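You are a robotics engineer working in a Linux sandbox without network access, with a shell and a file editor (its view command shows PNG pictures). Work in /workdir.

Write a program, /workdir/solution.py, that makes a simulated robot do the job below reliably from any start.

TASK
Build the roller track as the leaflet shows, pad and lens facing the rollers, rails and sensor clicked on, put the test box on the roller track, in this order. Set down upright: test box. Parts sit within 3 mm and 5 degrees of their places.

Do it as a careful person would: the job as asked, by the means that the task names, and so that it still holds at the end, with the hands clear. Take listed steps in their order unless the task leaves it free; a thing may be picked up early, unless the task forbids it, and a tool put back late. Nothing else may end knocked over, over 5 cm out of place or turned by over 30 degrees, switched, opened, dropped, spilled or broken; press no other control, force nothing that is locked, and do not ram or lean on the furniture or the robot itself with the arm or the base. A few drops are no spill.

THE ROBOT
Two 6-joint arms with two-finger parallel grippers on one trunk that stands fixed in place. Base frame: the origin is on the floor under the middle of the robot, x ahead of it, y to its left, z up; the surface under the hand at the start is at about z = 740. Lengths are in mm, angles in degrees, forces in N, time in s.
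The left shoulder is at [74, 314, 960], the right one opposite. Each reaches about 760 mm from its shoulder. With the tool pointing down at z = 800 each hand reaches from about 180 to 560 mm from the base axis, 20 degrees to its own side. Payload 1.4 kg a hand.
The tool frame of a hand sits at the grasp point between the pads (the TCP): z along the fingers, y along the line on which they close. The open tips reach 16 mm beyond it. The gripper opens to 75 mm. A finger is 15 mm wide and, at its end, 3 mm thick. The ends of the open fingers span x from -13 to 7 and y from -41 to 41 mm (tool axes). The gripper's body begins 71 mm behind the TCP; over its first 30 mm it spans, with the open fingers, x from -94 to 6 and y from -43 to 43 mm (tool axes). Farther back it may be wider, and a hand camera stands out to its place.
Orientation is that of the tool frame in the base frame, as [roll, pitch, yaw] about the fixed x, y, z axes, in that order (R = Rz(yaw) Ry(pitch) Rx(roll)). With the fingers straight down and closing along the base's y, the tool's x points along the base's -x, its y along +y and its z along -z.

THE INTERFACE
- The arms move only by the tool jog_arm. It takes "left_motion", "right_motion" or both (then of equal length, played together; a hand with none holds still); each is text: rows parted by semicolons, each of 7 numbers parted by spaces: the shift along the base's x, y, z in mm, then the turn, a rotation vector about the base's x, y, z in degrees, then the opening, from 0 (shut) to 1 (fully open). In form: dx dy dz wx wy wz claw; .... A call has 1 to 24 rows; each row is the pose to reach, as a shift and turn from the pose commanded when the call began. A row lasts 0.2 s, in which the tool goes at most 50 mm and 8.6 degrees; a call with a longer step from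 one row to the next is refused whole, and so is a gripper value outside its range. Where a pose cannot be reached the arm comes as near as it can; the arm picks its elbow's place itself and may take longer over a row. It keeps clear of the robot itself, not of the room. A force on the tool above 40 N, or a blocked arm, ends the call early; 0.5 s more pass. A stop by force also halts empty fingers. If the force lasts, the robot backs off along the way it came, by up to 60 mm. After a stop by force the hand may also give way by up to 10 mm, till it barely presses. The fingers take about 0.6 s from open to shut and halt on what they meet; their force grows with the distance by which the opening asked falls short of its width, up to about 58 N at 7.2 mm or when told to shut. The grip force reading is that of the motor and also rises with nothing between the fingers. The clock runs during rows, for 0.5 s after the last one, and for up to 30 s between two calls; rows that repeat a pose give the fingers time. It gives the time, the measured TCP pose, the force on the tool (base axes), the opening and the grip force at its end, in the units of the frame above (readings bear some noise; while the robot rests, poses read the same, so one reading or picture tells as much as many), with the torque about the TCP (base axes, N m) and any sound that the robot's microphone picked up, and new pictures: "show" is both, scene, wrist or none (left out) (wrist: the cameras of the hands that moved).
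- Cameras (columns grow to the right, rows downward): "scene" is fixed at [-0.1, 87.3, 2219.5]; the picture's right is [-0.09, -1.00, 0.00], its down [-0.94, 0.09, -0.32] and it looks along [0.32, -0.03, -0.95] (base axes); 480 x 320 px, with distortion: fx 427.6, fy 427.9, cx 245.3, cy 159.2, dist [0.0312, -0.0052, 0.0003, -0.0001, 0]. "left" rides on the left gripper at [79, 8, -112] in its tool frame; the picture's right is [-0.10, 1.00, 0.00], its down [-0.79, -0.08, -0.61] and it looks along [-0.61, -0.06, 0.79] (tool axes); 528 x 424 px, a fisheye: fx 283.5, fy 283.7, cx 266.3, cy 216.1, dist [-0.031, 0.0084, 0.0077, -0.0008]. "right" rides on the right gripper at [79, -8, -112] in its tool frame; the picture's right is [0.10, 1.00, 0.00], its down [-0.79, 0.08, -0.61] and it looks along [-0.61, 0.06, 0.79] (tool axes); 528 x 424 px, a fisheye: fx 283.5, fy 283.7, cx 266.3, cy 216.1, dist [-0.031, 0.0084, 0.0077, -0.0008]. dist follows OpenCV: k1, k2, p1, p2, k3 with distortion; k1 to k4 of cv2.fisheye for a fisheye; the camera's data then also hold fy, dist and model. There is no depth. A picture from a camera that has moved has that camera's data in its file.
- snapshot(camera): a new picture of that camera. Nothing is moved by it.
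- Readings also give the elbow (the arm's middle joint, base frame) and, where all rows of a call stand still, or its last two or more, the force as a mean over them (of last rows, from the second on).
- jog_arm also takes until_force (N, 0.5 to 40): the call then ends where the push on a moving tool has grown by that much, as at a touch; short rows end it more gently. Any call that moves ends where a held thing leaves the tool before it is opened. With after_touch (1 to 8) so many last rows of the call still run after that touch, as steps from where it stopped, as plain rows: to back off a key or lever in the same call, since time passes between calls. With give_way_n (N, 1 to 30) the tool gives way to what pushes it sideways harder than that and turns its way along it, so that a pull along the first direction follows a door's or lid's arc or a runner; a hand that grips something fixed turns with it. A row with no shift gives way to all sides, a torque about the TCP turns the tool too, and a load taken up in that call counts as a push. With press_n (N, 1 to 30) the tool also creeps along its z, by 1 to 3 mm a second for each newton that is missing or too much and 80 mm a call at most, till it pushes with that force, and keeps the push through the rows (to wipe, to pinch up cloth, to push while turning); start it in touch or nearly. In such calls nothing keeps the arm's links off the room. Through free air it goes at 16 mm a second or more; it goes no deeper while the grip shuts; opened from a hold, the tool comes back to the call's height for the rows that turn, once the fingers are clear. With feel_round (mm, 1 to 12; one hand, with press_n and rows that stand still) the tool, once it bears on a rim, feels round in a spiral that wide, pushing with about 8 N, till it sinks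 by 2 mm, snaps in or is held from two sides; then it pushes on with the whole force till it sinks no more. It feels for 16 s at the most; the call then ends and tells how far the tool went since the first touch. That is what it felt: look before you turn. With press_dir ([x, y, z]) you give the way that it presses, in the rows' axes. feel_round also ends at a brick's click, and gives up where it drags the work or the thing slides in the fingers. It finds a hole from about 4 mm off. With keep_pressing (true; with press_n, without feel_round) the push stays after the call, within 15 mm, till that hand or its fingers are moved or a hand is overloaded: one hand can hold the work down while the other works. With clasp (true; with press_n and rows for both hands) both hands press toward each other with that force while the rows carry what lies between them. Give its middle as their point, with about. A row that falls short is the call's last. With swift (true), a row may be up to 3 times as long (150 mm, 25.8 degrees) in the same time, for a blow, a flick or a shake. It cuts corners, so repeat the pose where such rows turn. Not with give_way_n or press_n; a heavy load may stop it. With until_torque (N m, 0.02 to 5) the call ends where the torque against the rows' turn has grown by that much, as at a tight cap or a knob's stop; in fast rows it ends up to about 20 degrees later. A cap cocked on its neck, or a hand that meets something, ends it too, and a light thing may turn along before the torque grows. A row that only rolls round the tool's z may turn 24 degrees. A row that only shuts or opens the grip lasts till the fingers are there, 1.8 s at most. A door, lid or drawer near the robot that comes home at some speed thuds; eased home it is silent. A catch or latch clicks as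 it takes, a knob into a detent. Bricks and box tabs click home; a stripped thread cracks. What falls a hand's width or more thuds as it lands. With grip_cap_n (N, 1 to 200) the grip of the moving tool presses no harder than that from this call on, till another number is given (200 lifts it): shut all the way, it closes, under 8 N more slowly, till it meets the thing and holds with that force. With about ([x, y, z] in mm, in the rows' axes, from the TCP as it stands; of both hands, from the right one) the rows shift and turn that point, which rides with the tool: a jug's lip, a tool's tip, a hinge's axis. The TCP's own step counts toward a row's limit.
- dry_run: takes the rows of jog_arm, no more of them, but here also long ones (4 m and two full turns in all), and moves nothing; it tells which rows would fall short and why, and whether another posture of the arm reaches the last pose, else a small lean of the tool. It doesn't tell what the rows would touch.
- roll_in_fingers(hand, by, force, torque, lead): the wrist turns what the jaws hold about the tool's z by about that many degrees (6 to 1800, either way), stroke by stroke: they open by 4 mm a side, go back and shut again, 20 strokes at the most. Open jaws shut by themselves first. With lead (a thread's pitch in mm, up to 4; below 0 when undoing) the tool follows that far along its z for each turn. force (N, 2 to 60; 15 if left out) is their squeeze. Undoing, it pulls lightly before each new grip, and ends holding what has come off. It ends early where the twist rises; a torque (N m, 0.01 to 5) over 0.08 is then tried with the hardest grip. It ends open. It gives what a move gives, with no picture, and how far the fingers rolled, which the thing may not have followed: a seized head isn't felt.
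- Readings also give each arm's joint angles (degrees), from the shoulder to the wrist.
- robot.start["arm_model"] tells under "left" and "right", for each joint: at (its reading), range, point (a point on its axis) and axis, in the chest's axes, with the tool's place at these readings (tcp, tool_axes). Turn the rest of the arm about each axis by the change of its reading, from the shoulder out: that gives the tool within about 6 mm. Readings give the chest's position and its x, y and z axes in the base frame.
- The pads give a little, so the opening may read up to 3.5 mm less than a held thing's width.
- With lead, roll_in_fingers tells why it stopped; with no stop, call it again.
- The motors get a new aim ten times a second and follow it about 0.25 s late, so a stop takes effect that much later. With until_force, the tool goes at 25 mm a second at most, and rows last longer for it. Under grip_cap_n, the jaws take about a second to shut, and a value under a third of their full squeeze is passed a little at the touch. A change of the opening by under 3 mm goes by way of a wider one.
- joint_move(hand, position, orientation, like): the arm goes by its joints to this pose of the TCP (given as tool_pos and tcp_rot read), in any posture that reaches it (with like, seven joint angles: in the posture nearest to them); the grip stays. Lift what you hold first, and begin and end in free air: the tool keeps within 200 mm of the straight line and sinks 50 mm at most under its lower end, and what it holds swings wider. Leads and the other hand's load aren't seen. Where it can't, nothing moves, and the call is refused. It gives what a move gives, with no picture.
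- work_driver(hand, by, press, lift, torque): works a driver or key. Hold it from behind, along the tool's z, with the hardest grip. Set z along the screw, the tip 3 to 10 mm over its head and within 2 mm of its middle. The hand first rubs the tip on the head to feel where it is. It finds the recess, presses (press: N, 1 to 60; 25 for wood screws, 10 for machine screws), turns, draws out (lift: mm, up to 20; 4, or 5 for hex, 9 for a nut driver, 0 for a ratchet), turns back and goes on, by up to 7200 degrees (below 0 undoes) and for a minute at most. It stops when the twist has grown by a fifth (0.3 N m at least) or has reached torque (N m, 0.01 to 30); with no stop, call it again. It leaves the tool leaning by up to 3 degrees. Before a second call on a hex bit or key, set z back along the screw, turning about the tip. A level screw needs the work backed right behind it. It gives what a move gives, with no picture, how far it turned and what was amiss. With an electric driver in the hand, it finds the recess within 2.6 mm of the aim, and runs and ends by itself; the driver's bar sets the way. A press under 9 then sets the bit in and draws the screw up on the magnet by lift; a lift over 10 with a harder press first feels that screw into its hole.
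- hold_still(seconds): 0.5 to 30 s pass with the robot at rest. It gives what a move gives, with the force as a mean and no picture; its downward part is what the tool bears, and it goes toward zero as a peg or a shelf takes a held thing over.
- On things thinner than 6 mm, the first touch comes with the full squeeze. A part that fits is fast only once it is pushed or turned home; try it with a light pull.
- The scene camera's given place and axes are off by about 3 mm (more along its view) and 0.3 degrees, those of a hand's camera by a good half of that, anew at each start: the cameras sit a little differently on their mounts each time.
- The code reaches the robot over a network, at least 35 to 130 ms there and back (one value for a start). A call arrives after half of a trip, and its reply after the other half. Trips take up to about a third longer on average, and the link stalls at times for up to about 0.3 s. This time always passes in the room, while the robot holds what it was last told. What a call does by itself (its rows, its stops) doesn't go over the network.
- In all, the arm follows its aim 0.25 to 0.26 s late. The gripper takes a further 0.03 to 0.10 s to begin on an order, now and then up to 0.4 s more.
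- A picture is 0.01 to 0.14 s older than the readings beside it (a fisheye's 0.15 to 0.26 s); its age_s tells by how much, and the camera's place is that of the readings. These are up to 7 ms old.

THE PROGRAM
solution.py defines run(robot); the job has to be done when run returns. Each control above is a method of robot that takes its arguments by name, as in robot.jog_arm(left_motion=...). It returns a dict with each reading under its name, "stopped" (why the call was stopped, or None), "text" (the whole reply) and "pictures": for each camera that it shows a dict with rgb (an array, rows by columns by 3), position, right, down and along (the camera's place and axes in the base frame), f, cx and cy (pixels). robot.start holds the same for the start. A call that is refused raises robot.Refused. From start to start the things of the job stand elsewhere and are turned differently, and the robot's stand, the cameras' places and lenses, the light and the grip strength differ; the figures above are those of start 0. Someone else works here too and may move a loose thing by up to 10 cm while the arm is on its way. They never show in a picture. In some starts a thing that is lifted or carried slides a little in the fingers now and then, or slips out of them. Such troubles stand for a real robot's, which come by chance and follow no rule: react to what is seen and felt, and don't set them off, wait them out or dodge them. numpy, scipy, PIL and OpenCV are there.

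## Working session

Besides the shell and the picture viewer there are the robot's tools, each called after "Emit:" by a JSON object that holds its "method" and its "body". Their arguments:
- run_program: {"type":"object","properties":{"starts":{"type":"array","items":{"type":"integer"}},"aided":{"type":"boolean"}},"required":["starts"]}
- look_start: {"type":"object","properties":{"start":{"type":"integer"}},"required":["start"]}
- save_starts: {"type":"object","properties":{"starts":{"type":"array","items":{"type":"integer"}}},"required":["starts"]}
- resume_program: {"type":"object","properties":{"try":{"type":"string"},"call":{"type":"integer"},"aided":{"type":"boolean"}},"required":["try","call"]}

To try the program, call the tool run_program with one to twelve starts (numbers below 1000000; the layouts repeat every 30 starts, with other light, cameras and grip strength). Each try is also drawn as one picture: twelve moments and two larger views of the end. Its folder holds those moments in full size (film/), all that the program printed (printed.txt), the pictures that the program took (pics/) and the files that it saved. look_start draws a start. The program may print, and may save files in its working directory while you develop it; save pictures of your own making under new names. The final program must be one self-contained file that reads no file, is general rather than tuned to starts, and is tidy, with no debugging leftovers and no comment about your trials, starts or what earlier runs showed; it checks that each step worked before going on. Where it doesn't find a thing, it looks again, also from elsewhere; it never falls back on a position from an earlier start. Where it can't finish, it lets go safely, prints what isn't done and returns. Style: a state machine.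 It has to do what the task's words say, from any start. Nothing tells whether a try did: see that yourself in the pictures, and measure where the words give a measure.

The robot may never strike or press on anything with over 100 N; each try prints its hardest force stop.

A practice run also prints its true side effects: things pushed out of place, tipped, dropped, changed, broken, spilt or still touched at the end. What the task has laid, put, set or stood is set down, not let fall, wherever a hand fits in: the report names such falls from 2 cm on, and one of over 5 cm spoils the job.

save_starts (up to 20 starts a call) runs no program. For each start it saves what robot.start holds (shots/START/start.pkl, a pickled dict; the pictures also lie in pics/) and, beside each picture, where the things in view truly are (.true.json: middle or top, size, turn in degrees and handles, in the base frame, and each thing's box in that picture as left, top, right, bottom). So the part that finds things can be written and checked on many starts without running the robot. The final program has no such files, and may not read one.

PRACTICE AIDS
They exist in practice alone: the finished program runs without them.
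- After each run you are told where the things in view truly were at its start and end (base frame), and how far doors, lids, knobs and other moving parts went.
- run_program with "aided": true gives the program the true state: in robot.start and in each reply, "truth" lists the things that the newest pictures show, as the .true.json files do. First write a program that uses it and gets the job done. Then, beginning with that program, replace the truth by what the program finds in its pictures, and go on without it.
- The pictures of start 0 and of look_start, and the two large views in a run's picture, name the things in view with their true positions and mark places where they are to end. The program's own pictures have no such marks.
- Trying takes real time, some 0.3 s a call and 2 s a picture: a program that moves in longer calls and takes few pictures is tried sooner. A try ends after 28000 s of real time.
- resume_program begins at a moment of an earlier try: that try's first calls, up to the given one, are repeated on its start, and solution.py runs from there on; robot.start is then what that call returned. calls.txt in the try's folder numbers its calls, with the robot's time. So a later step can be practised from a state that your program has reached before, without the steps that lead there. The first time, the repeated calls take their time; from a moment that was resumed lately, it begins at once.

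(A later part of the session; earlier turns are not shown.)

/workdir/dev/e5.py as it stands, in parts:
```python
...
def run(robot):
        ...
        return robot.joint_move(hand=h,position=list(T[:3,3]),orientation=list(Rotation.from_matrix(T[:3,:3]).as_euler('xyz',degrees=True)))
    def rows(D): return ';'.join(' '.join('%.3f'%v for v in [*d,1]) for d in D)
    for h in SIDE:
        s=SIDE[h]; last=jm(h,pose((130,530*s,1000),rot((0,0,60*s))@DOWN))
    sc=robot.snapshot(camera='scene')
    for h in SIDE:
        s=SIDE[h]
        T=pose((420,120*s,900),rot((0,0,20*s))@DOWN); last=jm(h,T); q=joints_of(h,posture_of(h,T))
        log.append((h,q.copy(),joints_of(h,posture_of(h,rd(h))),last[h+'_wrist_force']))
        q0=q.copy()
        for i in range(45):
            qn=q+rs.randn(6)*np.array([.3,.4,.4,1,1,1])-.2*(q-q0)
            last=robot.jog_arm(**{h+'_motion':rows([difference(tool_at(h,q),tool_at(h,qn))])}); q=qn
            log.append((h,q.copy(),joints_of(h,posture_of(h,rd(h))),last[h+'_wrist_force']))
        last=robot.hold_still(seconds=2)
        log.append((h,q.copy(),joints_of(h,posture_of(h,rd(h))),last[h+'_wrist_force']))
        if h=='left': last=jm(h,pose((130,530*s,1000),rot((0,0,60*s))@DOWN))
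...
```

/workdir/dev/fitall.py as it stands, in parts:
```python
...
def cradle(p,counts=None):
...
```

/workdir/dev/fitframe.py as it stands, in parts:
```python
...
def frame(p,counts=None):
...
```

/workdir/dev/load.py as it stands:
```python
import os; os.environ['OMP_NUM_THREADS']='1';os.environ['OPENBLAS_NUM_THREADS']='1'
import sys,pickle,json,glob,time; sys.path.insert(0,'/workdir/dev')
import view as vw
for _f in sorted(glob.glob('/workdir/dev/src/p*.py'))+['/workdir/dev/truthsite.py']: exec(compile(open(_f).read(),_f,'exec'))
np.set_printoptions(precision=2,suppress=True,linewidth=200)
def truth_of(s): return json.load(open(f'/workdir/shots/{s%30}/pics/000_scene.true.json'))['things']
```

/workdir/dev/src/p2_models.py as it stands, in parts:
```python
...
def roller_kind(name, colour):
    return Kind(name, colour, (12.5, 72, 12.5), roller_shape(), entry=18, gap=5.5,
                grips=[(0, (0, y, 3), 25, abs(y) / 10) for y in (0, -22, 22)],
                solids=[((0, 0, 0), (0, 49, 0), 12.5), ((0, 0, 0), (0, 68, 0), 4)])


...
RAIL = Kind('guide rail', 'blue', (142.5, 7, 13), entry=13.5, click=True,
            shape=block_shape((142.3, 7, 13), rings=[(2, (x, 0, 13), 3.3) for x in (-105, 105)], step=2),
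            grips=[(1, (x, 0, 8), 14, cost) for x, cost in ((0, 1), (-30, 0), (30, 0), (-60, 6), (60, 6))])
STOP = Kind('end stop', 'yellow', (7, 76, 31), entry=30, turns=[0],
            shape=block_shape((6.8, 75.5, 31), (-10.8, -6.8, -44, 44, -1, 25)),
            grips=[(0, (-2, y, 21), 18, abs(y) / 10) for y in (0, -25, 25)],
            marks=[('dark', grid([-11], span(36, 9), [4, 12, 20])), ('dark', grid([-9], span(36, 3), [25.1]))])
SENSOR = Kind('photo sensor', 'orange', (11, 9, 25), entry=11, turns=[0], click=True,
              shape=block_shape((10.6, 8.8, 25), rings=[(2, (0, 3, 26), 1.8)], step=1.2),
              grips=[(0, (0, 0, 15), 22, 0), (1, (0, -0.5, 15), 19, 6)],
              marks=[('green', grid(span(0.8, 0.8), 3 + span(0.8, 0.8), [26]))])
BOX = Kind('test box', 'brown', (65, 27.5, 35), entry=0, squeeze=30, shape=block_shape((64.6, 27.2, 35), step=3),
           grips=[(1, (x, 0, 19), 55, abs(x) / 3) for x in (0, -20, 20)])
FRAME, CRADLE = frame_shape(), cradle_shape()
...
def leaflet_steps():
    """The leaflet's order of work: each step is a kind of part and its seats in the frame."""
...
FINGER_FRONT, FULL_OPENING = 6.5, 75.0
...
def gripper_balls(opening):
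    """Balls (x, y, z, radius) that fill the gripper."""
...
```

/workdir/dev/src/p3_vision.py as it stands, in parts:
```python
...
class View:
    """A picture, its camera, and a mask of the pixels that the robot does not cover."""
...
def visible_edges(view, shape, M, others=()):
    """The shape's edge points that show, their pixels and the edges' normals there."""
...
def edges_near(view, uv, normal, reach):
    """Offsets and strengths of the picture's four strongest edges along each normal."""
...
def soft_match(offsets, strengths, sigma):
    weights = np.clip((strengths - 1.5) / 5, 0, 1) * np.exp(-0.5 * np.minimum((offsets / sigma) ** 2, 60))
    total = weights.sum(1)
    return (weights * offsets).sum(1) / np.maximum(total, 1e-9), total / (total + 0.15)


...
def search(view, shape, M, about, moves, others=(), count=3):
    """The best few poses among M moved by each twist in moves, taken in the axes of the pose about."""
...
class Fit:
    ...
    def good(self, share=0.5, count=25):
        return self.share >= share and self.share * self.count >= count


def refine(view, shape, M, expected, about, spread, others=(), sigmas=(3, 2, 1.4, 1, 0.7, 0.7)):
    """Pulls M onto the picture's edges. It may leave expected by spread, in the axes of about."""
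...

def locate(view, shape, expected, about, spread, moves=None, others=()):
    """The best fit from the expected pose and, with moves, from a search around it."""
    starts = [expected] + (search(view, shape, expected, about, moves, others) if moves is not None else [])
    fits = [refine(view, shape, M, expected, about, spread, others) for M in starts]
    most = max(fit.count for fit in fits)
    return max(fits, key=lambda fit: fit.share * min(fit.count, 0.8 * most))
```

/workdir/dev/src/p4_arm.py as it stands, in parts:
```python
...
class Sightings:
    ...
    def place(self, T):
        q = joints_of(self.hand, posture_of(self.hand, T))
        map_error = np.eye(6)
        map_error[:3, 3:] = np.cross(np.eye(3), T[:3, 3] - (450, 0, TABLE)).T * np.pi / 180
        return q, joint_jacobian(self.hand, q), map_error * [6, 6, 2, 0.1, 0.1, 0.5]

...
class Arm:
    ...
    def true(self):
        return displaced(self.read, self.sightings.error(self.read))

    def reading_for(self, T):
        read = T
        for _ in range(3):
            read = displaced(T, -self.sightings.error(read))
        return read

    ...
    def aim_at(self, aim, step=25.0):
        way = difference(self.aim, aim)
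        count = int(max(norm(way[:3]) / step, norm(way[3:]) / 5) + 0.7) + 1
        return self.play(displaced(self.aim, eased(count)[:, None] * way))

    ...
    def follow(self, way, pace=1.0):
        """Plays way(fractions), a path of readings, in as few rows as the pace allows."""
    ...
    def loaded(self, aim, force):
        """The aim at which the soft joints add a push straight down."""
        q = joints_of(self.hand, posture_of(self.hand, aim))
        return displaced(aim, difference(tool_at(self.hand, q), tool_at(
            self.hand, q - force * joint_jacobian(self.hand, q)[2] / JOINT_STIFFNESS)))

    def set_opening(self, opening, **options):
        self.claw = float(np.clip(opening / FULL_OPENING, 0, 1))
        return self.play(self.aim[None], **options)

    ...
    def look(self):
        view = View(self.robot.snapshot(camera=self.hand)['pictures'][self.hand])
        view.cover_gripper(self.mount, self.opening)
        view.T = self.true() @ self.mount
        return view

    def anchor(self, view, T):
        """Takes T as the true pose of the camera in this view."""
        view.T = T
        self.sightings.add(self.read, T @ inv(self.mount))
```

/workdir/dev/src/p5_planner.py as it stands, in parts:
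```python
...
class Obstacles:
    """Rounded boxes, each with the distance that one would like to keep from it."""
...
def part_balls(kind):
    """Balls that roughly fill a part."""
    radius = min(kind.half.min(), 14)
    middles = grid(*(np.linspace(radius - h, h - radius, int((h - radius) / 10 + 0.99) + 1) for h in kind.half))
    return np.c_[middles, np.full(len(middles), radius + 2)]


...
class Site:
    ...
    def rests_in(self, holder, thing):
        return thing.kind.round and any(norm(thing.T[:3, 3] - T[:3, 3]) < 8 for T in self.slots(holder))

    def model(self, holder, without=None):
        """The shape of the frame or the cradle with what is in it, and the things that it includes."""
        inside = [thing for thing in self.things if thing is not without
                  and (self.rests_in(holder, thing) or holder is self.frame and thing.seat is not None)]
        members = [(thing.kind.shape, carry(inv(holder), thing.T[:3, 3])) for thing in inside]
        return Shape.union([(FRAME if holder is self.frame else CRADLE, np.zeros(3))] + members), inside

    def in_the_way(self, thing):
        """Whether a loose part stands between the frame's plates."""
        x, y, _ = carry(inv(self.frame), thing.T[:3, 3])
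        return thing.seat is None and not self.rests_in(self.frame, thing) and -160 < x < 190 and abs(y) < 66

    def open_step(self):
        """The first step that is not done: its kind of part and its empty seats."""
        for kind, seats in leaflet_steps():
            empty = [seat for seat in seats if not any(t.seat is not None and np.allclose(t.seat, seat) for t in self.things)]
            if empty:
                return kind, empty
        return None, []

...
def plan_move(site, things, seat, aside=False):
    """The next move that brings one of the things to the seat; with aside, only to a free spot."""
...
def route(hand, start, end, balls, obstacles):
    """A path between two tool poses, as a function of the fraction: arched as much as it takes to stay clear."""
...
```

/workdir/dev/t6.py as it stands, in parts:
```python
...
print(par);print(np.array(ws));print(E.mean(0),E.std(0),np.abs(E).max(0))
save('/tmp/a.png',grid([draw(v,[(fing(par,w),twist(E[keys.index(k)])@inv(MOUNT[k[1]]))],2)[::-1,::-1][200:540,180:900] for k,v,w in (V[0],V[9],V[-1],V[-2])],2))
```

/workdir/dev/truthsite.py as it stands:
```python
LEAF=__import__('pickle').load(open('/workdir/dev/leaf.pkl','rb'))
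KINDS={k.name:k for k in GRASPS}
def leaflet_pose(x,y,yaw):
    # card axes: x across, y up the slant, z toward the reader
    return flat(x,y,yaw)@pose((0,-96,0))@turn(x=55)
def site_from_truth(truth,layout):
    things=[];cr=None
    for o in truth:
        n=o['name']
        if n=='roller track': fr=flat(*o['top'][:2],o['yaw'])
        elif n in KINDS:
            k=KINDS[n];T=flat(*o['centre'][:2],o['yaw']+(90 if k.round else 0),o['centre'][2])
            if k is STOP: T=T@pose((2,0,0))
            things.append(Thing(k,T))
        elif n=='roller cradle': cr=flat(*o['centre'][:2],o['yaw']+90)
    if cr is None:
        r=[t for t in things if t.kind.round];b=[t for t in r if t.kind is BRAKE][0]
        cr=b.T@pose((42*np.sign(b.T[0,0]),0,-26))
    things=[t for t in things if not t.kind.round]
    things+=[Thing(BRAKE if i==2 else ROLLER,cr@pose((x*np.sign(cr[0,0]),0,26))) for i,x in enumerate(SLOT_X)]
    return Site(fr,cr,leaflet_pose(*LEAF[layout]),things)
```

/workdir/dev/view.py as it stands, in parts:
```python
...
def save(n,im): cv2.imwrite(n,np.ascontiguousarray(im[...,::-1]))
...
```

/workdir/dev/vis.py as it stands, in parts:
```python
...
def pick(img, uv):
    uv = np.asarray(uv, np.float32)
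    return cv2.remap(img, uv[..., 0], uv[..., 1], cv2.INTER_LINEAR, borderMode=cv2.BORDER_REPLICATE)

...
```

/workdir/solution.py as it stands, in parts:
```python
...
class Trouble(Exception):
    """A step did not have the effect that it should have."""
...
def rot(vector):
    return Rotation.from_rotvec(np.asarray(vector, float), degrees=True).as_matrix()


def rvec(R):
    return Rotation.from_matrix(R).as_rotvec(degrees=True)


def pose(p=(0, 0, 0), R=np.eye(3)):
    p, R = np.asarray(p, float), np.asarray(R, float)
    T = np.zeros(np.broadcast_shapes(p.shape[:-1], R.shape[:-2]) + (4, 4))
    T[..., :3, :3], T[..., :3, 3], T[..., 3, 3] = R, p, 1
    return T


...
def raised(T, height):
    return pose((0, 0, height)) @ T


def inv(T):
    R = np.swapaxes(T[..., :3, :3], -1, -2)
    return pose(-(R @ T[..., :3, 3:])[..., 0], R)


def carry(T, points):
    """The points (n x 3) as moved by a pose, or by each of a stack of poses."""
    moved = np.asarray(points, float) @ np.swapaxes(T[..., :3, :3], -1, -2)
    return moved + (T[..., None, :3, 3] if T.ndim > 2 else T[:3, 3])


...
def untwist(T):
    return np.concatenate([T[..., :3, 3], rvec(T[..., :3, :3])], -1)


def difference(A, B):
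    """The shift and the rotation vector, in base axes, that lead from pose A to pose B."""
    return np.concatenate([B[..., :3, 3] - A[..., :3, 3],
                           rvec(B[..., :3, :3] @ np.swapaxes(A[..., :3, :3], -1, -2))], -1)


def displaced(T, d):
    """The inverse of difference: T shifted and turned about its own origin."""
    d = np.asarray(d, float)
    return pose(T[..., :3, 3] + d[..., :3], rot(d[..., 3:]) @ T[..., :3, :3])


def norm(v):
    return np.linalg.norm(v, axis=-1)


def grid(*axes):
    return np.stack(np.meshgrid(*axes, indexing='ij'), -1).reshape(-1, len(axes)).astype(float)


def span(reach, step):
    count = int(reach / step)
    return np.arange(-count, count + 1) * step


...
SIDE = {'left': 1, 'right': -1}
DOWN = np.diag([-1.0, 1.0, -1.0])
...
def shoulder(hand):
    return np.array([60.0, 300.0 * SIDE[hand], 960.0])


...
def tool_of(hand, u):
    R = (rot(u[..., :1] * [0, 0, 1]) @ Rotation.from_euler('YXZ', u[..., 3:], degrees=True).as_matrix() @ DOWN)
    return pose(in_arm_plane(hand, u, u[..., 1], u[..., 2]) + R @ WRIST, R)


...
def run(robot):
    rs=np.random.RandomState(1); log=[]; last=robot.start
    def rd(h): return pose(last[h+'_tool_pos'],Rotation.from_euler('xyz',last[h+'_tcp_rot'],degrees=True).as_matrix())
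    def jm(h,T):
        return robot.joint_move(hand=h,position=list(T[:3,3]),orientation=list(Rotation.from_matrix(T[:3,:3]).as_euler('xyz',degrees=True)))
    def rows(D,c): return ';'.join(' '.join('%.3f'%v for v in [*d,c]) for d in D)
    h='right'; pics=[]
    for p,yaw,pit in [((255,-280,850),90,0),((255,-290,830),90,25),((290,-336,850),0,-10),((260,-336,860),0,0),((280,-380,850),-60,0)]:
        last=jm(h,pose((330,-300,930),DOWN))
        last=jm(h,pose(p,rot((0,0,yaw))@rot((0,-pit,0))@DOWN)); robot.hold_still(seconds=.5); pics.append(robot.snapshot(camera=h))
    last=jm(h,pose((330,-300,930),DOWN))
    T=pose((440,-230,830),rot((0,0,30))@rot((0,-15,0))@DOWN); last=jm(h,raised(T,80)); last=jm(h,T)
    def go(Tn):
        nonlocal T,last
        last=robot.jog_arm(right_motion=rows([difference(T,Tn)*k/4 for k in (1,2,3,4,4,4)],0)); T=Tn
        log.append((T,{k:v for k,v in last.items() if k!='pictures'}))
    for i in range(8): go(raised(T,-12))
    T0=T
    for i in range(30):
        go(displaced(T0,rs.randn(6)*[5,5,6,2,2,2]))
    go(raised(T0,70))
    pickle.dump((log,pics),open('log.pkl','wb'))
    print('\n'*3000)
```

```bash
cd /workdir/dev; python3 - <<'E'
s=open('src/p2_models.py').read()
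s=s.replace("grips=[(0, (0, y, 3), 25, abs(y) / 10) for y in (0, -22, 22)],","grips=[(0, (0, y, z), 25, abs(y) / 10 + (z - 3) / 2) for y in (0, -22, 22) for z in (3, 9)],")
open('src/p2_models.py','w').write(s)
E
cat > src/p7_job.py <<'E'


# ---------------------------------------------------------------------------------------------
# The job
# ---------------------------------------------------------------------------------------------

CAMERA_TURNS = grid([0], [0], [-8, 0, 8], span(6, 0.6), span(6, 0.6), span(3, 1.5))
TABLE_SHIFTS = grid(span(20, 2.5), span(20, 2.5), span(8, 4), [0], [0], span(9, 3))
SLIDES = grid(span(12, 2), span(1.5, 1.5), span(10, 2), [0], span(12, 2), [0])


def yaw_of(T):
    return np.degrees(np.arctan2(-T[0, 1], T[1, 1]))


class Job:
    """The state machine: each state is a method that gives the next one."""

    def __init__(self, robot):
        self.robot = robot
        self.arms = {hand: Arm(robot, hand) for hand in SIDE}
        self.site = self.move = self.arm = self.held = None
        self.troubles = 0

    def run(self):
        state = self.survey
        while state:
            try:
                state = state()
            except (Trouble, self.robot.Refused) as trouble:
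                print(f'{state.__name__}: {trouble}')
                self.troubles += 1
                state = self.recover if self.troubles < 2 else None

    # Moving about

    def travel(self, arm, T, pace=1.0):
        balls, without = gripper_balls(arm.opening), None
        if self.held is not None:
            load, without = part_balls(self.move.thing.kind), self.move.thing
            balls = np.vstack([balls, np.c_[carry(self.held, load[:, :3]), load[:, 3]]])
        obstacles = self.site.obstacles(without) if self.site else Obstacles([(np.eye(4), TABLE_SOLIDS + ROBOT_SOLIDS, 30)])
        arm.follow(route(arm.hand, arm.aim, arm.reading_for(T), balls, obstacles), pace)

    def park(self, arm):
        if not arm.parked:
            side = SIDE[arm.hand]
            self.travel(arm, pose((130, 530 * side, 1000), rot((0, 0, 60 * side)) @ DOWN))
            arm.parked = True

    def take_turn(self, hand):
        self.arm = self.arms[hand]
        for arm in self.arms.values():
            if arm is not self.arm:
                self.park(arm)

    # Seeing

    def hiders(self, view, without=()):
        """The things that may hide something else in a view."""
        others = [(thing.kind.shape, inv(view.T) @ thing.T) for thing in self.site.things
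                  if thing not in without and not thing.kind.round and not (self.held is not None and thing is self.move.thing)]
        if self.held is not None:
            others.append((self.move.thing.kind.shape, inv(self.arm.mount) @ self.held))
        return others

    def fix_on_frame(self, view, wide=True):
        """Finds the camera's true pose from the frame."""
        shape, inside = self.site.model(self.site.frame, self.move and self.move.thing)
        expected, others = inv(view.T) @ self.site.frame, self.hiders(view, inside + [self.move and self.move.thing] * (self.held is not None))
        starts = [expected] + (search(view, shape, expected, np.eye(4), CAMERA_TURNS, others) if wide else [])
        fit = best_fit(view, shape, starts, expected, inv(self.arm.mount), (6, 6, 6, 2, 2, 2), others)
        if not fit.good(0.45, 80):
            raise Trouble('the frame is not seen')
        self.arm.anchor(view, self.site.frame @ inv(fit.M))

    def fit_standing(self, view, shape, T, others, anchor):
        """Where a shape stands that is thought to be at T, or None. It may also tell the camera's height and tilt."""
        expected, about = inv(view.T) @ T, inv(view.T) @ pose(T[:3, 3])
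        starts = [expected] + search(view, shape, expected, about, TABLE_SHIFTS if anchor else TABLE_SHIFTS[TABLE_SHIFTS[:, 2] == 0], others)
        fit = best_fit(view, shape, starts, expected, about, (20, 20, 4, 1, 1, 10) if anchor else (20, 20, 1, 0.3, 0.3, 10), others)
        if not fit.good(0.55, 20):
            return None
        T = displaced(T, difference(T, view.T @ fit.M) * [1, 1, 0, 0, 0, 1])
        if anchor:
            self.arm.anchor(view, T @ inv(fit.M))
        return T

    def fit_seated(self, view, thing, holder):
        """The pose of a part in the frame or the cradle, with the camera's pose known; or None."""
        shape, inside = self.site.model(holder, thing)
        others = self.hiders(view, inside + [thing]) + [(shape, inv(view.T) @ holder)]
        expected = inv(view.T) @ thing.T
        starts = [expected] + search(view, thing.kind.shape, expected, expected, grid(span(4, 2), span(6, 2), span(14, 2), [0], [0], [0]), others, 2)
        fit = best_fit(view, thing.kind.shape, starts, expected, expected, (2, 4, 4, 2, 2, 2), others)
        return view.T @ fit.M if fit.good(0.5, 15) else None

    def find_target(self, view, wide=True):
        """Updates the pose of the thing that is to be picked up."""
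        site, thing = self.site, self.move.thing
        if site.rests_in(site.cradle, thing):
            shape, inside = site.model(site.cradle)
            T = self.fit_standing(view, shape, site.cradle, self.hiders(view), True)
            if T is None:
                raise Trouble('the cradle is not seen')
            for roller in inside:
                roller.T = T @ inv(site.cradle) @ roller.T
            site.cradle = T
        elif site.rests_in(site.frame, thing):
            self.fix_on_frame(view, wide)
        else:
            inside = site.in_the_way(thing)
            if inside:
                self.fix_on_frame(view, wide)
            others = self.hiders(view, [thing]) + [(FRAME, inv(view.T) @ site.frame)]
            T = self.fit_standing(view, thing.kind.shape, thing.T, others, not inside)
            if T is None:
                raise Trouble(f'the {thing.kind.name} is not seen')
            thing.T = T

    def find_in_hand(self, view, wide=True):
        shape, about = self.move.thing.kind.shape, inv(self.arm.mount)
        expected = about @ self.held
        starts = [expected] + (search(view, shape, expected, about, SLIDES, count=2) if wide else [])
        fit = best_fit(view, shape, starts, expected, about, (4, 1.5, 4, 0.5, 4, 0.5))
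        if not fit.good(0.5, 15):
            raise Trouble(f'the {self.move.thing.kind.name} is not seen in the hand')
        self.held = self.arm.mount @ fit.M

    def check_grip(self):
        if not self.move.width - 5.5 < self.arm.opening < self.move.width + 3:
            raise Trouble(f'the grip is {self.arm.opening:.1f} mm wide, not {self.move.width:.0f}')

    # States

    def survey(self):
        for arm in self.arms.values():
            self.park(arm)
        self.site = survey_table(View(self.robot.snapshot(camera='scene')['pictures']['scene']))
        for hand in ('right', 'left'):
            self.take_turn(hand)
            toward = self.site.frame[:2, 3] - shoulder(hand)[:2]
            heading = np.degrees(np.arctan2(toward[1], toward[0]))
            self.travel(self.arm, tool_of(hand, np.array([heading, min(norm(toward) - 90, 440), 110, -18, 0, -heading / 3])))
            self.fix_on_frame(self.arm.look())
        return self.choose

    def choose(self):
        site = self.site
        kind, seats = site.open_step()
        if kind is None:
            return self.finish
        blocking = [thing for thing in site.things if site.in_the_way(thing)]
        if blocking:
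            seat = next(seats[0] for kind, seats in leaflet_steps() if kind is blocking[0].kind)
            self.move, _ = plan_move(site, blocking[:1], seat, aside=True)
        else:
            seat = max(seats, key=lambda s: norm((site.frame @ s)[:2, 3] - site.cradle[:2, 3])) if kind.round else seats[0]
            self.move, _ = plan_move(site, [t for t in site.things if t.kind is kind and t.seat is None], seat)
        if self.move is None:
            raise Trouble(f'no way to place the {kind.name}')
        return self.approach

    def approach(self):
        move = self.move
        self.take_turn(move.hand)
        if self.arm.opening < move.opening - 4:
            self.arm.set_opening(move.opening)
        self.arm.claw = move.opening / FULL_OPENING
        self.travel(self.arm, raised(move.pick @ move.grasp, LOOK_HEIGHT))
        move.turn = inv(move.thing.T) @ move.pick
        self.find_target(self.arm.look())
        return self.grasp

    def grasp(self):
        arm, move, thing = self.arm, self.move, self.move.thing

        def target():
            return thing.T @ move.turn @ move.grasp

        tips = carry(target(), grid([-7, 7], [-move.opening / 2, move.opening / 2], [16]))
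        clearance = thing.T[2, 3] + thing.kind.half[2] + 8 - tips[:, 2].min()
        for _ in range(4):
            arm.move(raised(target(), clearance))
            self.find_target(arm.look(), wide=False)
            off = untwist(inv(raised(target(), clearance)) @ arm.true())
            if abs(off[1]) < 0.4 * thing.kind.gap and norm(off[:3]) < 5 and norm(off[3:]) < 2.5:
                break
        arm.move(target(), step=12)
        off = difference(target(), arm.true())
        if off[2] > 5:
            raise Trouble('the fingers are held up above the part')
        if norm(off[:3]) > 2.5:
            arm.move(target())
        self.held = inv(arm.true()) @ thing.T @ move.turn
        self.held[1, 3] = inv(move.grasp)[1, 3]
        self.held[:3, :3] = rot((0, rvec(self.held[:3, :3] @ move.grasp[:3, :3])[1], 0)) @ move.grasp[:3, :3].T
        arm.set_opening(0, grip_cap_n=thing.kind.squeeze)
        self.check_grip()
        arm.move(raised(arm.true(), LOOK_HEIGHT), step=20)
        self.check_grip()
        return self.bring

    def bring(self):
        move = self.move
        self.travel(self.arm, raised(move.place @ inv(self.held), move.thing.kind.entry + 35), 0.8)
        self.check_grip()
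        return self.set_down

    def part_error(self, height, wide=False):
        """The held part's pose against its place raised by height, in the axes of that place."""
        view = self.arm.look()
        self.find_in_hand(view, wide)
        self.fix_on_frame(view, wide)
        return self.offset(height)

    def offset(self, height):
        goal = raised(self.move.place, height)
        d = difference(goal, self.arm.true() @ self.held)
        return np.r_[d[:3] @ self.site.frame[:3, :3], d[3:] @ self.site.frame[:3, :3]]

    def steer(self, height, step=12):
        self.arm.move(raised(self.move.place, height) @ inv(self.held), step)

    def set_down(self):
        arm, move, kind = self.arm, self.move, self.move.thing.kind
        self.part_error(kind.entry + 35, wide=True)
        tolerance = {RAIL: (0.5, 0.5, 2, 1, 0.6, 0.25), SENSOR: (0.5, 0.5, 2, 1, 1, 1.5), STOP: (1, 1.2, 2, 1, 1, 0.7), BOX: (2, 1.5, 3, 1.5, 1.5, 1.5)}.get(kind, (1.5, 1.2, 3, 1.5, 9, 1.2))
        for _ in range(8):
            self.steer(kind.entry + 5)
            off = self.part_error(kind.entry + 5)
            log('align', off)
            if (np.abs(off) < tolerance).all():
                break
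        for height in ([kind.entry - 3, 0] if kind.click else [-1]):
            self.steer(height, 6)
            log('down', height, self.offset(0), self.part_error(0))
        if kind.click:
            rest = arm.aim
            for force in (4, 8, 12, 16, 20, 25, 30):
                text = arm.aim_at(arm.loaded(rest, force))
                log('press', force, self.offset(0), self.part_error(0), [l for l in text.split('\n') if 'sound' in l or 'click' in l or l.startswith(arm.hand + '_wrist_force')])
                if 'click' in text:
                    break
            arm.aim_at(rest)
        return self.release

    def release(self):
        arm, move, thing = self.arm, self.move, self.move.thing
        arm.set_opening(move.opening)
        self.held = None
        thing.T = self.site.frame @ move.seat
        arm.move(raised(arm.true(), LOOK_HEIGHT), step=20)
        view = arm.look()
        self.fix_on_frame(view)
        T = self.fit_seated(view, thing, self.site.frame)
        if T is None:
            raise Trouble(f'the {thing.kind.name} is not seen in its seat')
        off = untwist(inv(thing.T) @ T)
        log('seated', off)
        if thing.kind.round:
            thing.T = thing.T @ pose((0, off[1], 0))
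        thing.seat = move.seat
        return self.choose

    def recover(self):
        return None

    def finish(self):
        for arm in self.arms.values():
            self.park(arm)


def run(robot):
    Job(robot).run()
E
python3 - <<'E'
s=open('/workdir/dev/src/p3_vision.py').read()
i=s.index('def locate(')
s=s[:i]+'''def best_fit(view, shape, starts, expected, about, spread, others=()):
    fits = [refine(view, shape, M, expected, about, spread, others) for M in starts]
    most = max(fit.count for fit in fits)
    return max(fits, key=lambda fit: fit.share * min(fit.count, 0.8 * most))
'''
open('/workdir/dev/src/p3_vision.py','w').write(s)
E
cat > hooks.py <<'E'


# ======================= development hooks (not in the final program) =======================
import pickle, time, traceback, os, json
np.set_printoptions(precision=1, suppress=True, linewidth=220)
_LOG = open('log.txt', 'w') if os.path.basename(os.path.dirname(os.getcwd())) == 'runs' else open(os.devnull, 'w')
_S = dict(clock=0, call=0, pics=[], fits=[], t0=time.time(), sight=[], truth=None)
def log(*a):
    print('%5.0f %4.0fs c%d p%d' % (_S['clock'], time.time() - _S['t0'], _S['call'], len(_S['pics']) - 1), *a, file=_LOG, flush=True)
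_print = print
def print(*a, **k):
    if 'file' in k: return _print(*a, **k)
    log('PRINT', *a); _print(*a, **k)
class _Spy:
    def __init__(s, r): s._r = r; s.start = r.start; s.Refused = r.Refused
    def __getattr__(s, n):
        f = getattr(s._r, n)
        def g(**k):
            r = f(**k); _S['call'] += 1; _S['clock'] = r.get('clock', _S['clock'])
            if 'truth' in r: _S['truth'] = r['truth']
            if n == 'snapshot': _S['pics'].append(dict(cam=k['camera'], pic=r['pictures'][k['camera']], fits=[], truth=r.get('truth')))
            extra = [l for l in r['text'].split('\n') if not l.startswith(('left', 'right', 'chest', 'clock')) and n == 'jog_arm']
            if extra or r.get('stopped'): log('REPLY', r.get('stopped'), extra)
            return r
        return g
_look = Arm.look
def _look2(self):
    v = _look(self); _S['pics'][-1].update(free=np.packbits(v.free), T=v.T, read=self.read, aim=self.aim, opening=self.opening, mount=self.mount); return v
Arm.look = _look2
_anchor = Arm.anchor
def _anchor2(self, view, T):
    _S['pics'][-1].update(T0=view.T, T=T); _anchor(self, view, T)
Arm.anchor = _anchor2
_best = best_fit
def best_fit(view, shape, starts, expected, about, spread, others=(), **k):
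    f = _best(view, shape, starts, expected, about, spread, others, **k)
    d = untwist(inv(about) @ f.M @ inv(expected) @ about)
    if _S['pics']:
        P, uv, n = visible_edges(view, shape, f.M, others)
        w = soft_match(*edges_near(view, uv, n, 3), .7)[1] if len(P) else np.zeros(0)
        _S['pics'][-1]['fits'].append(dict(uv=uv.astype('f4'), w=w.astype('f4'), M=f.M, expected=expected))
    log('   fit n%d %.2f of %d' % (len(shape.points), f.share, f.count), d)
    return f
for _n in [n for n in 'survey choose approach grasp bring set_down seat_part release recover finish verify press_home'.split() if hasattr(Job, n)]:
    def _w(f):
        def g(self):
            m = self.move
            log('STATE', f.__name__, *((m.thing.kind.name, m.hand, 'seat' if m.seat is not None else 'via', m.pick[:3, 3], m.place[:3, 3], 'grasp', m.grasp[:3, 3], m.grasp[:3, 2]) if f.__name__ == 'approach' else ()))
            return f(self)
        g.__name__ = f.__name__
        return g
    setattr(Job, _n, _w(getattr(Job, _n)))
_run = run
def run(robot):
    _S['start'] = int(os.getcwd().split('start')[-1].split('_')[0]); _S['truth'] = robot.start.get('truth')
    try: _run(_Spy(robot))
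    except Exception: log('CRASH', traceback.format_exc()); _print('CRASH')
    log('END')
    pickle.dump(_S['pics'], open('pics.pkl', 'wb'))
E
cat > aided.py <<'E'
def survey_table(view):
    site=site_from_truth(json.load(open(f'/workdir/shots/{_S["start"]%30}/pics/000_scene.true.json'))['things'],_S['start']%30)
    return site
E
cat > build.sh <<'E'
#!/bin/bash
# build.sh [extra dev files...]; 'final' builds without hooks
cd /workdir/dev
if [ "$1" = final ]; then cat src/p*.py | grep -v '^ *log(' > ../solution.py; else cat src/p*.py hooks.py "$@" > ../solution.py; fi
python3 -m py_compile ../solution.py && wc -l ../solution.py
E
chmod +x build.sh
cat > show.py <<'E'
# show.py run pic... : overlays of the fits (rotated 180 deg)
from load import *
P=pickle.load(open(glob.glob(f'/workdir/runs/{sys.argv[1]}*/pics.pkl')[0],'rb')); ims=[]
s=float(os.environ.get('S',1)); crop=eval(os.environ.get('C','None'))
for i in map(int,sys.argv[2:]):
    p=P[i]; im=cv2.resize(p['pic']['rgb'],None,fx=s,fy=s,interpolation=cv2.INTER_CUBIC)
    if not os.environ.get('RAW'):
      for k,f in enumerate(p['fits']):
        for uv,w in zip(f['uv'],f['w']):
            cv2.circle(im,tuple(np.rint(((uv+.5)*s-.5)*16).astype(int).tolist()),10,((0,255,0),(0,255,255),(255,255,0))[k%3] if w>.5 else (255,0,0),-1,cv2.LINE_AA,4)
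    if p['cam']!='scene': im=im[::-1,::-1]
    if crop: im=im[int(crop[1]*s):int(crop[3]*s),int(crop[0]*s):int(crop[2]*s)]
    im=np.ascontiguousarray(im); cv2.putText(im,str(i),(4,16),0,.6,(255,0,255),2); ims.append(im)
H=max(i.shape[0] for i in ims);W=max(i.shape[1] for i in ims)
ims=[np.pad(i,((0,H-i.shape[0]),(0,W-i.shape[1]),(0,0))) for i in ims]
vw.save('/tmp/a.png',vw.grid(ims,min(len(ims),max(1,1600//W))))
E
./build.sh truthsite.py aided.py
```

```text
1331 ../solution.py
```

Emit:
{"method": "run_program", "body": {"starts": [24], "aided": true}}

```text
start 24: the program ran to its end; ended at 370 s after 270 calls; force stops 0; side effects: none; picture: runs/009_start24/film.png
truly, at the start (base frame, mm): track roller middle [205.0, 213.0, 766.0], turned 178.0 degrees; track roller middle [247.0, 212.0, 766.0], turned 178.0 degrees; track roller middle [331.0, 209.0, 766.0], turned 178.0 degrees; track roller middle [373.0, 208.0, 766.0], turned 178.0 degrees; track roller middle [415.0, 207.0, 766.0], turned 178.0 degrees; brake roller middle [289.0, 210.0, 766.0], turned 178.0 degrees; track roller middle [457.0, 205.0, 766.0], turned 178.0 degrees; end stop middle [476.0, -414.0, 771.0], turned 168.0 degrees; guide rail middle [378.0, 82.0, 753.0], turned -171.0 degrees; guide rail middle [266.0, -192.0, 753.0], turned -91.0 degrees; photo sensor middle [205.0, -204.0, 765.0], turned -105.0 degrees; test box middle [321.0, -419.0, 775.0], turned 92.0 degrees; roller track top [405.0, -91.0, 796.0], turned -90.0 degrees; roller cradle middle [330.0, 209.0, 754.0], turned -92.0 degrees; leaflet middle [696.0, -161.0, 873.0], turned -86.0 degrees
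truly, at the end (base frame, mm): track roller middle [407.0, 35.0, 784.0], turned 90.0 degrees; track roller middle [406.0, -217.0, 784.0], turned 90.0 degrees; track roller middle [404.0, -133.0, 784.0], turned -90.0 degrees; track roller middle [404.0, -91.0, 784.0], turned -90.0 degrees; track roller middle [406.0, -49.0, 784.0], turned -90.0 degrees; brake roller middle [404.0, -175.0, 784.0], turned 90.0 degrees; track roller middle [404.0, -7.0, 784.0], turned -90.0 degrees; end stop middle [406.0, -250.0, 799.0], turned -90.0 degrees; guide rail middle [344.0, -91.0, 821.0], turned -89.0 degrees; guide rail middle [472.0, -91.0, 811.0], turned -90.0 degrees; photo sensor middle [205.0, -204.0, 765.0], turned -105.0 degrees; test box middle [321.0, -419.0, 775.0], turned 92.0 degrees; roller track top [405.0, -91.0, 796.0], turned -90.0 degrees; roller cradle middle [333.0, 208.0, 754.0], turned -91.0 degrees
grasp: the right arm stopped: out of reach
```

```bash
cd /workdir/runs; f=$(ls -d * | tail -1); wc -l $f/log.txt; head -60 $f/log.txt | cut -c1-170
```

```text
330 009_start24/log.txt
    0    0s c0 p-1 STATE survey
   10   12s c5 p1    fit n2802 0.74 of 1673 [ 9.8  2.4  1.9  0.3 -0.5 -0.9]
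   20   23s c8 p2    fit n2802 0.70 of 1704 [ 7.8 -6.5  5.8 -0.3  0.3 -1.9]
   20   23s c8 p2 STATE choose
   20   23s c8 p2 STATE approach track roller right seat [246.1 211.9 766. ] [ 405.  -217.   783.5] grasp [  0. -22.   3.] [ 0.   0.3 -1. ]
   34   39s c12 p3    fit n1662 0.77 of 1404 [ 3.5  6.4  1.9  1.  -0.2  0.3]
   34   39s c12 p3 STATE grasp
   37   45s c14 p4    fit n1662 0.75 of 1179 [ 0.2  0.2  0.1  0.2  0.1 -0. ]
   39   49s c16 p5    fit n1662 0.76 of 1124 [ 0.3 -0.1 -0.1 -0.1 -0.1  0.1]
   44   54s c19 p5 STATE bring
   48   59s c20 p5 STATE set_down
   48   62s c21 p6    fit n86 0.74 of 88 [-4.2 -2.5  2.1  0.  -1.4  0. ]
   48   63s c21 p6    fit n2802 0.76 of 1180 [ 4.1 -1.4 -0.5  0.3  0.6  0.2]
   51   68s c23 p7    fit n86 0.74 of 89 [-0.2 -0.1  0.5  0.   0.1  0.1]
   51   68s c23 p7    fit n2802 0.77 of 1042 [ 1.2  2.7  0.3 -0.2  0.1 -0.4]
   51   68s c23 p7 align [ 3.5  2.7  4.6  0.7  0.3 -0.8]
   52   72s c25 p8    fit n86 0.73 of 89 [ 0.3 -0.  -0.5  0.   0.1  0. ]
   52   72s c25 p8    fit n2802 0.77 of 1032 [-0.5 -0.7  0.2 -0.   0.1  0.1]
   52   72s c25 p8 align [-1.1 -0.9 -0.1 -0.  -0.2 -0.2]
   55   76s c27 p9    fit n86 0.55 of 88 [-0.6 -0.3 -0.7  0.1  1.8  0.4]
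   55   76s c27 p9    fit n2802 0.76 of 964 [-0.3 -0.5  0.8  0.1 -0.1  0.2]
   55   76s c27 p9 down -1 [ 0.4  0.7 12.8 -0.1 -0.3 -0.2] [ 0.3  0.6 13.5 -2.  -0.3 -0.4]
   55   76s c27 p9 STATE release
   58   82s c30 p10    fit n2802 0.73 of 1425 [ 0.5  0.5 -1.3  0.1  0.1 -0.2]
   58   82s c30 p10    fit n86 0.82 of 110 [-0.3  0.5 -0.1 -0.5  0.  -0.1]
   58   82s c30 p10 seated [-0.3  0.5 -0.1 -0.5  0.  -0.1]
   58   82s c30 p10 STATE choose
   58   82s c30 p10 STATE approach track roller left seat [333.9 215.5 766. ] [ 405.  -133.   783.5] grasp [  0. -22.   3.] [ 0.   0.1 -1. ]
   68   95s c33 p11    fit n1576 0.73 of 1291 [-3.1 -2.1 -4.6  0.5  0.5 -0.1]
   68   95s c33 p11 STATE grasp
   70  102s c35 p12    fit n1576 0.68 of 1191 [ 0.3 -0.5 -0.3  0.2 -0.   0.1]
   75  109s c38 p12 STATE bring
   79  115s c39 p12 STATE set_down
   79  118s c40 p13    fit n86 0.72 of 81 [-3.  -0.3  3.  -0.  -1.  -0.3]
   79  119s c40 p13    fit n2888 0.72 of 1342 [ 2.1 -1.  -2.1  0.3 -0.2 -0.8]
   82  125s c42 p14    fit n86 0.71 of 81 [-0.1 -0.1  0.2 -0.  -0.1 -0.1]
   82  126s c42 p14    fit n2888 0.72 of 1197 [ 0.1  0.3  0.4  0.1 -0.   0.5]
   82  126s c42 p14 align [0.8 1.4 0.2 0.2 0.2 0.7]
   83  130s c44 p15    fit n86 0.69 of 81 [-0.1 -0.1  0.1 -0.  -0.1 -0. ]
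   83  130s c44 p15    fit n2888 0.71 of 1197 [ 0.5 -0.3 -0.1 -0.1 -0.   0.1]
   83  130s c44 p15 align [ 0.8  0.8 -0.3  0.1  0.2  0.6]
   85  135s c46 p16    fit n86 0.56 of 81 [-0.  -0.1 -0.2 -0.  -0.1 -0. ]
   85  135s c46 p16    fit n2888 0.71 of 1073 [ 0.3  0.1  0.3  0.   0.1 -0.1]
   85  135s c46 p16 down -1 [ 1.5  0.8  2.8  0.3 -0.3  0.2] [ 1.5  1.1  3.4  0.5 -0.3  0.3]
   85  135s c46 p16 STATE release
   89  141s c49 p17    fit n2888 0.70 of 1562 [-0.4 -0.1 -1.2  0.  -0.1 -0.1]
   89  141s c49 p17    fit n86 0.79 of 85 [-0.1 -0.9 -1.  -0.6  0.  -0.3]
   89  141s c49 p17 seated [-0.1 -0.9 -1.  -0.6  0.  -0.3]
   89  141s c49 p17 STATE choose
   89  142s c49 p17 STATE approach track roller left seat [373.  211.6 766. ] [405.  -91.  783.5] grasp [0. 0. 3.] [ 0.  -0.1 -1. ]
   94  149s c51 p18    fit n1490 0.67 of 1236 [-0.   0.4 -0.6 -0.3  0.1  0.4]
   94  149s c51 p18 STATE grasp
   96  154s c53 p19    fit n1490 0.71 of 1149 [ 0.9 -0.2  0.   0.3  0.1 -0.1]
  102  160s c56 p19 STATE bring
  106  166s c57 p19 STATE set_down
  106  169s c58 p20    fit n86 0.65 of 90 [-2.4  0.1 -0.6 -0.   0.2 -0.1]
  106  170s c58 p20    fit n2974 0.71 of 1563 [ 0.8 -0.1  0.5  0.  -0.1 -0. ]
  109  176s c60 p21    fit n86 0.58 of 92 [-0.7 -0.2  0.9 -0.  -0.6 -0.1]
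  109  176s c60 p21    fit n2974 0.71 of 1400 [-0.   0.1  0.2 -0.   0.   0. ]
  109  176s c60 p21 align [ 2.9  1.7  1.6  0.4 -0.1  0.3]
```

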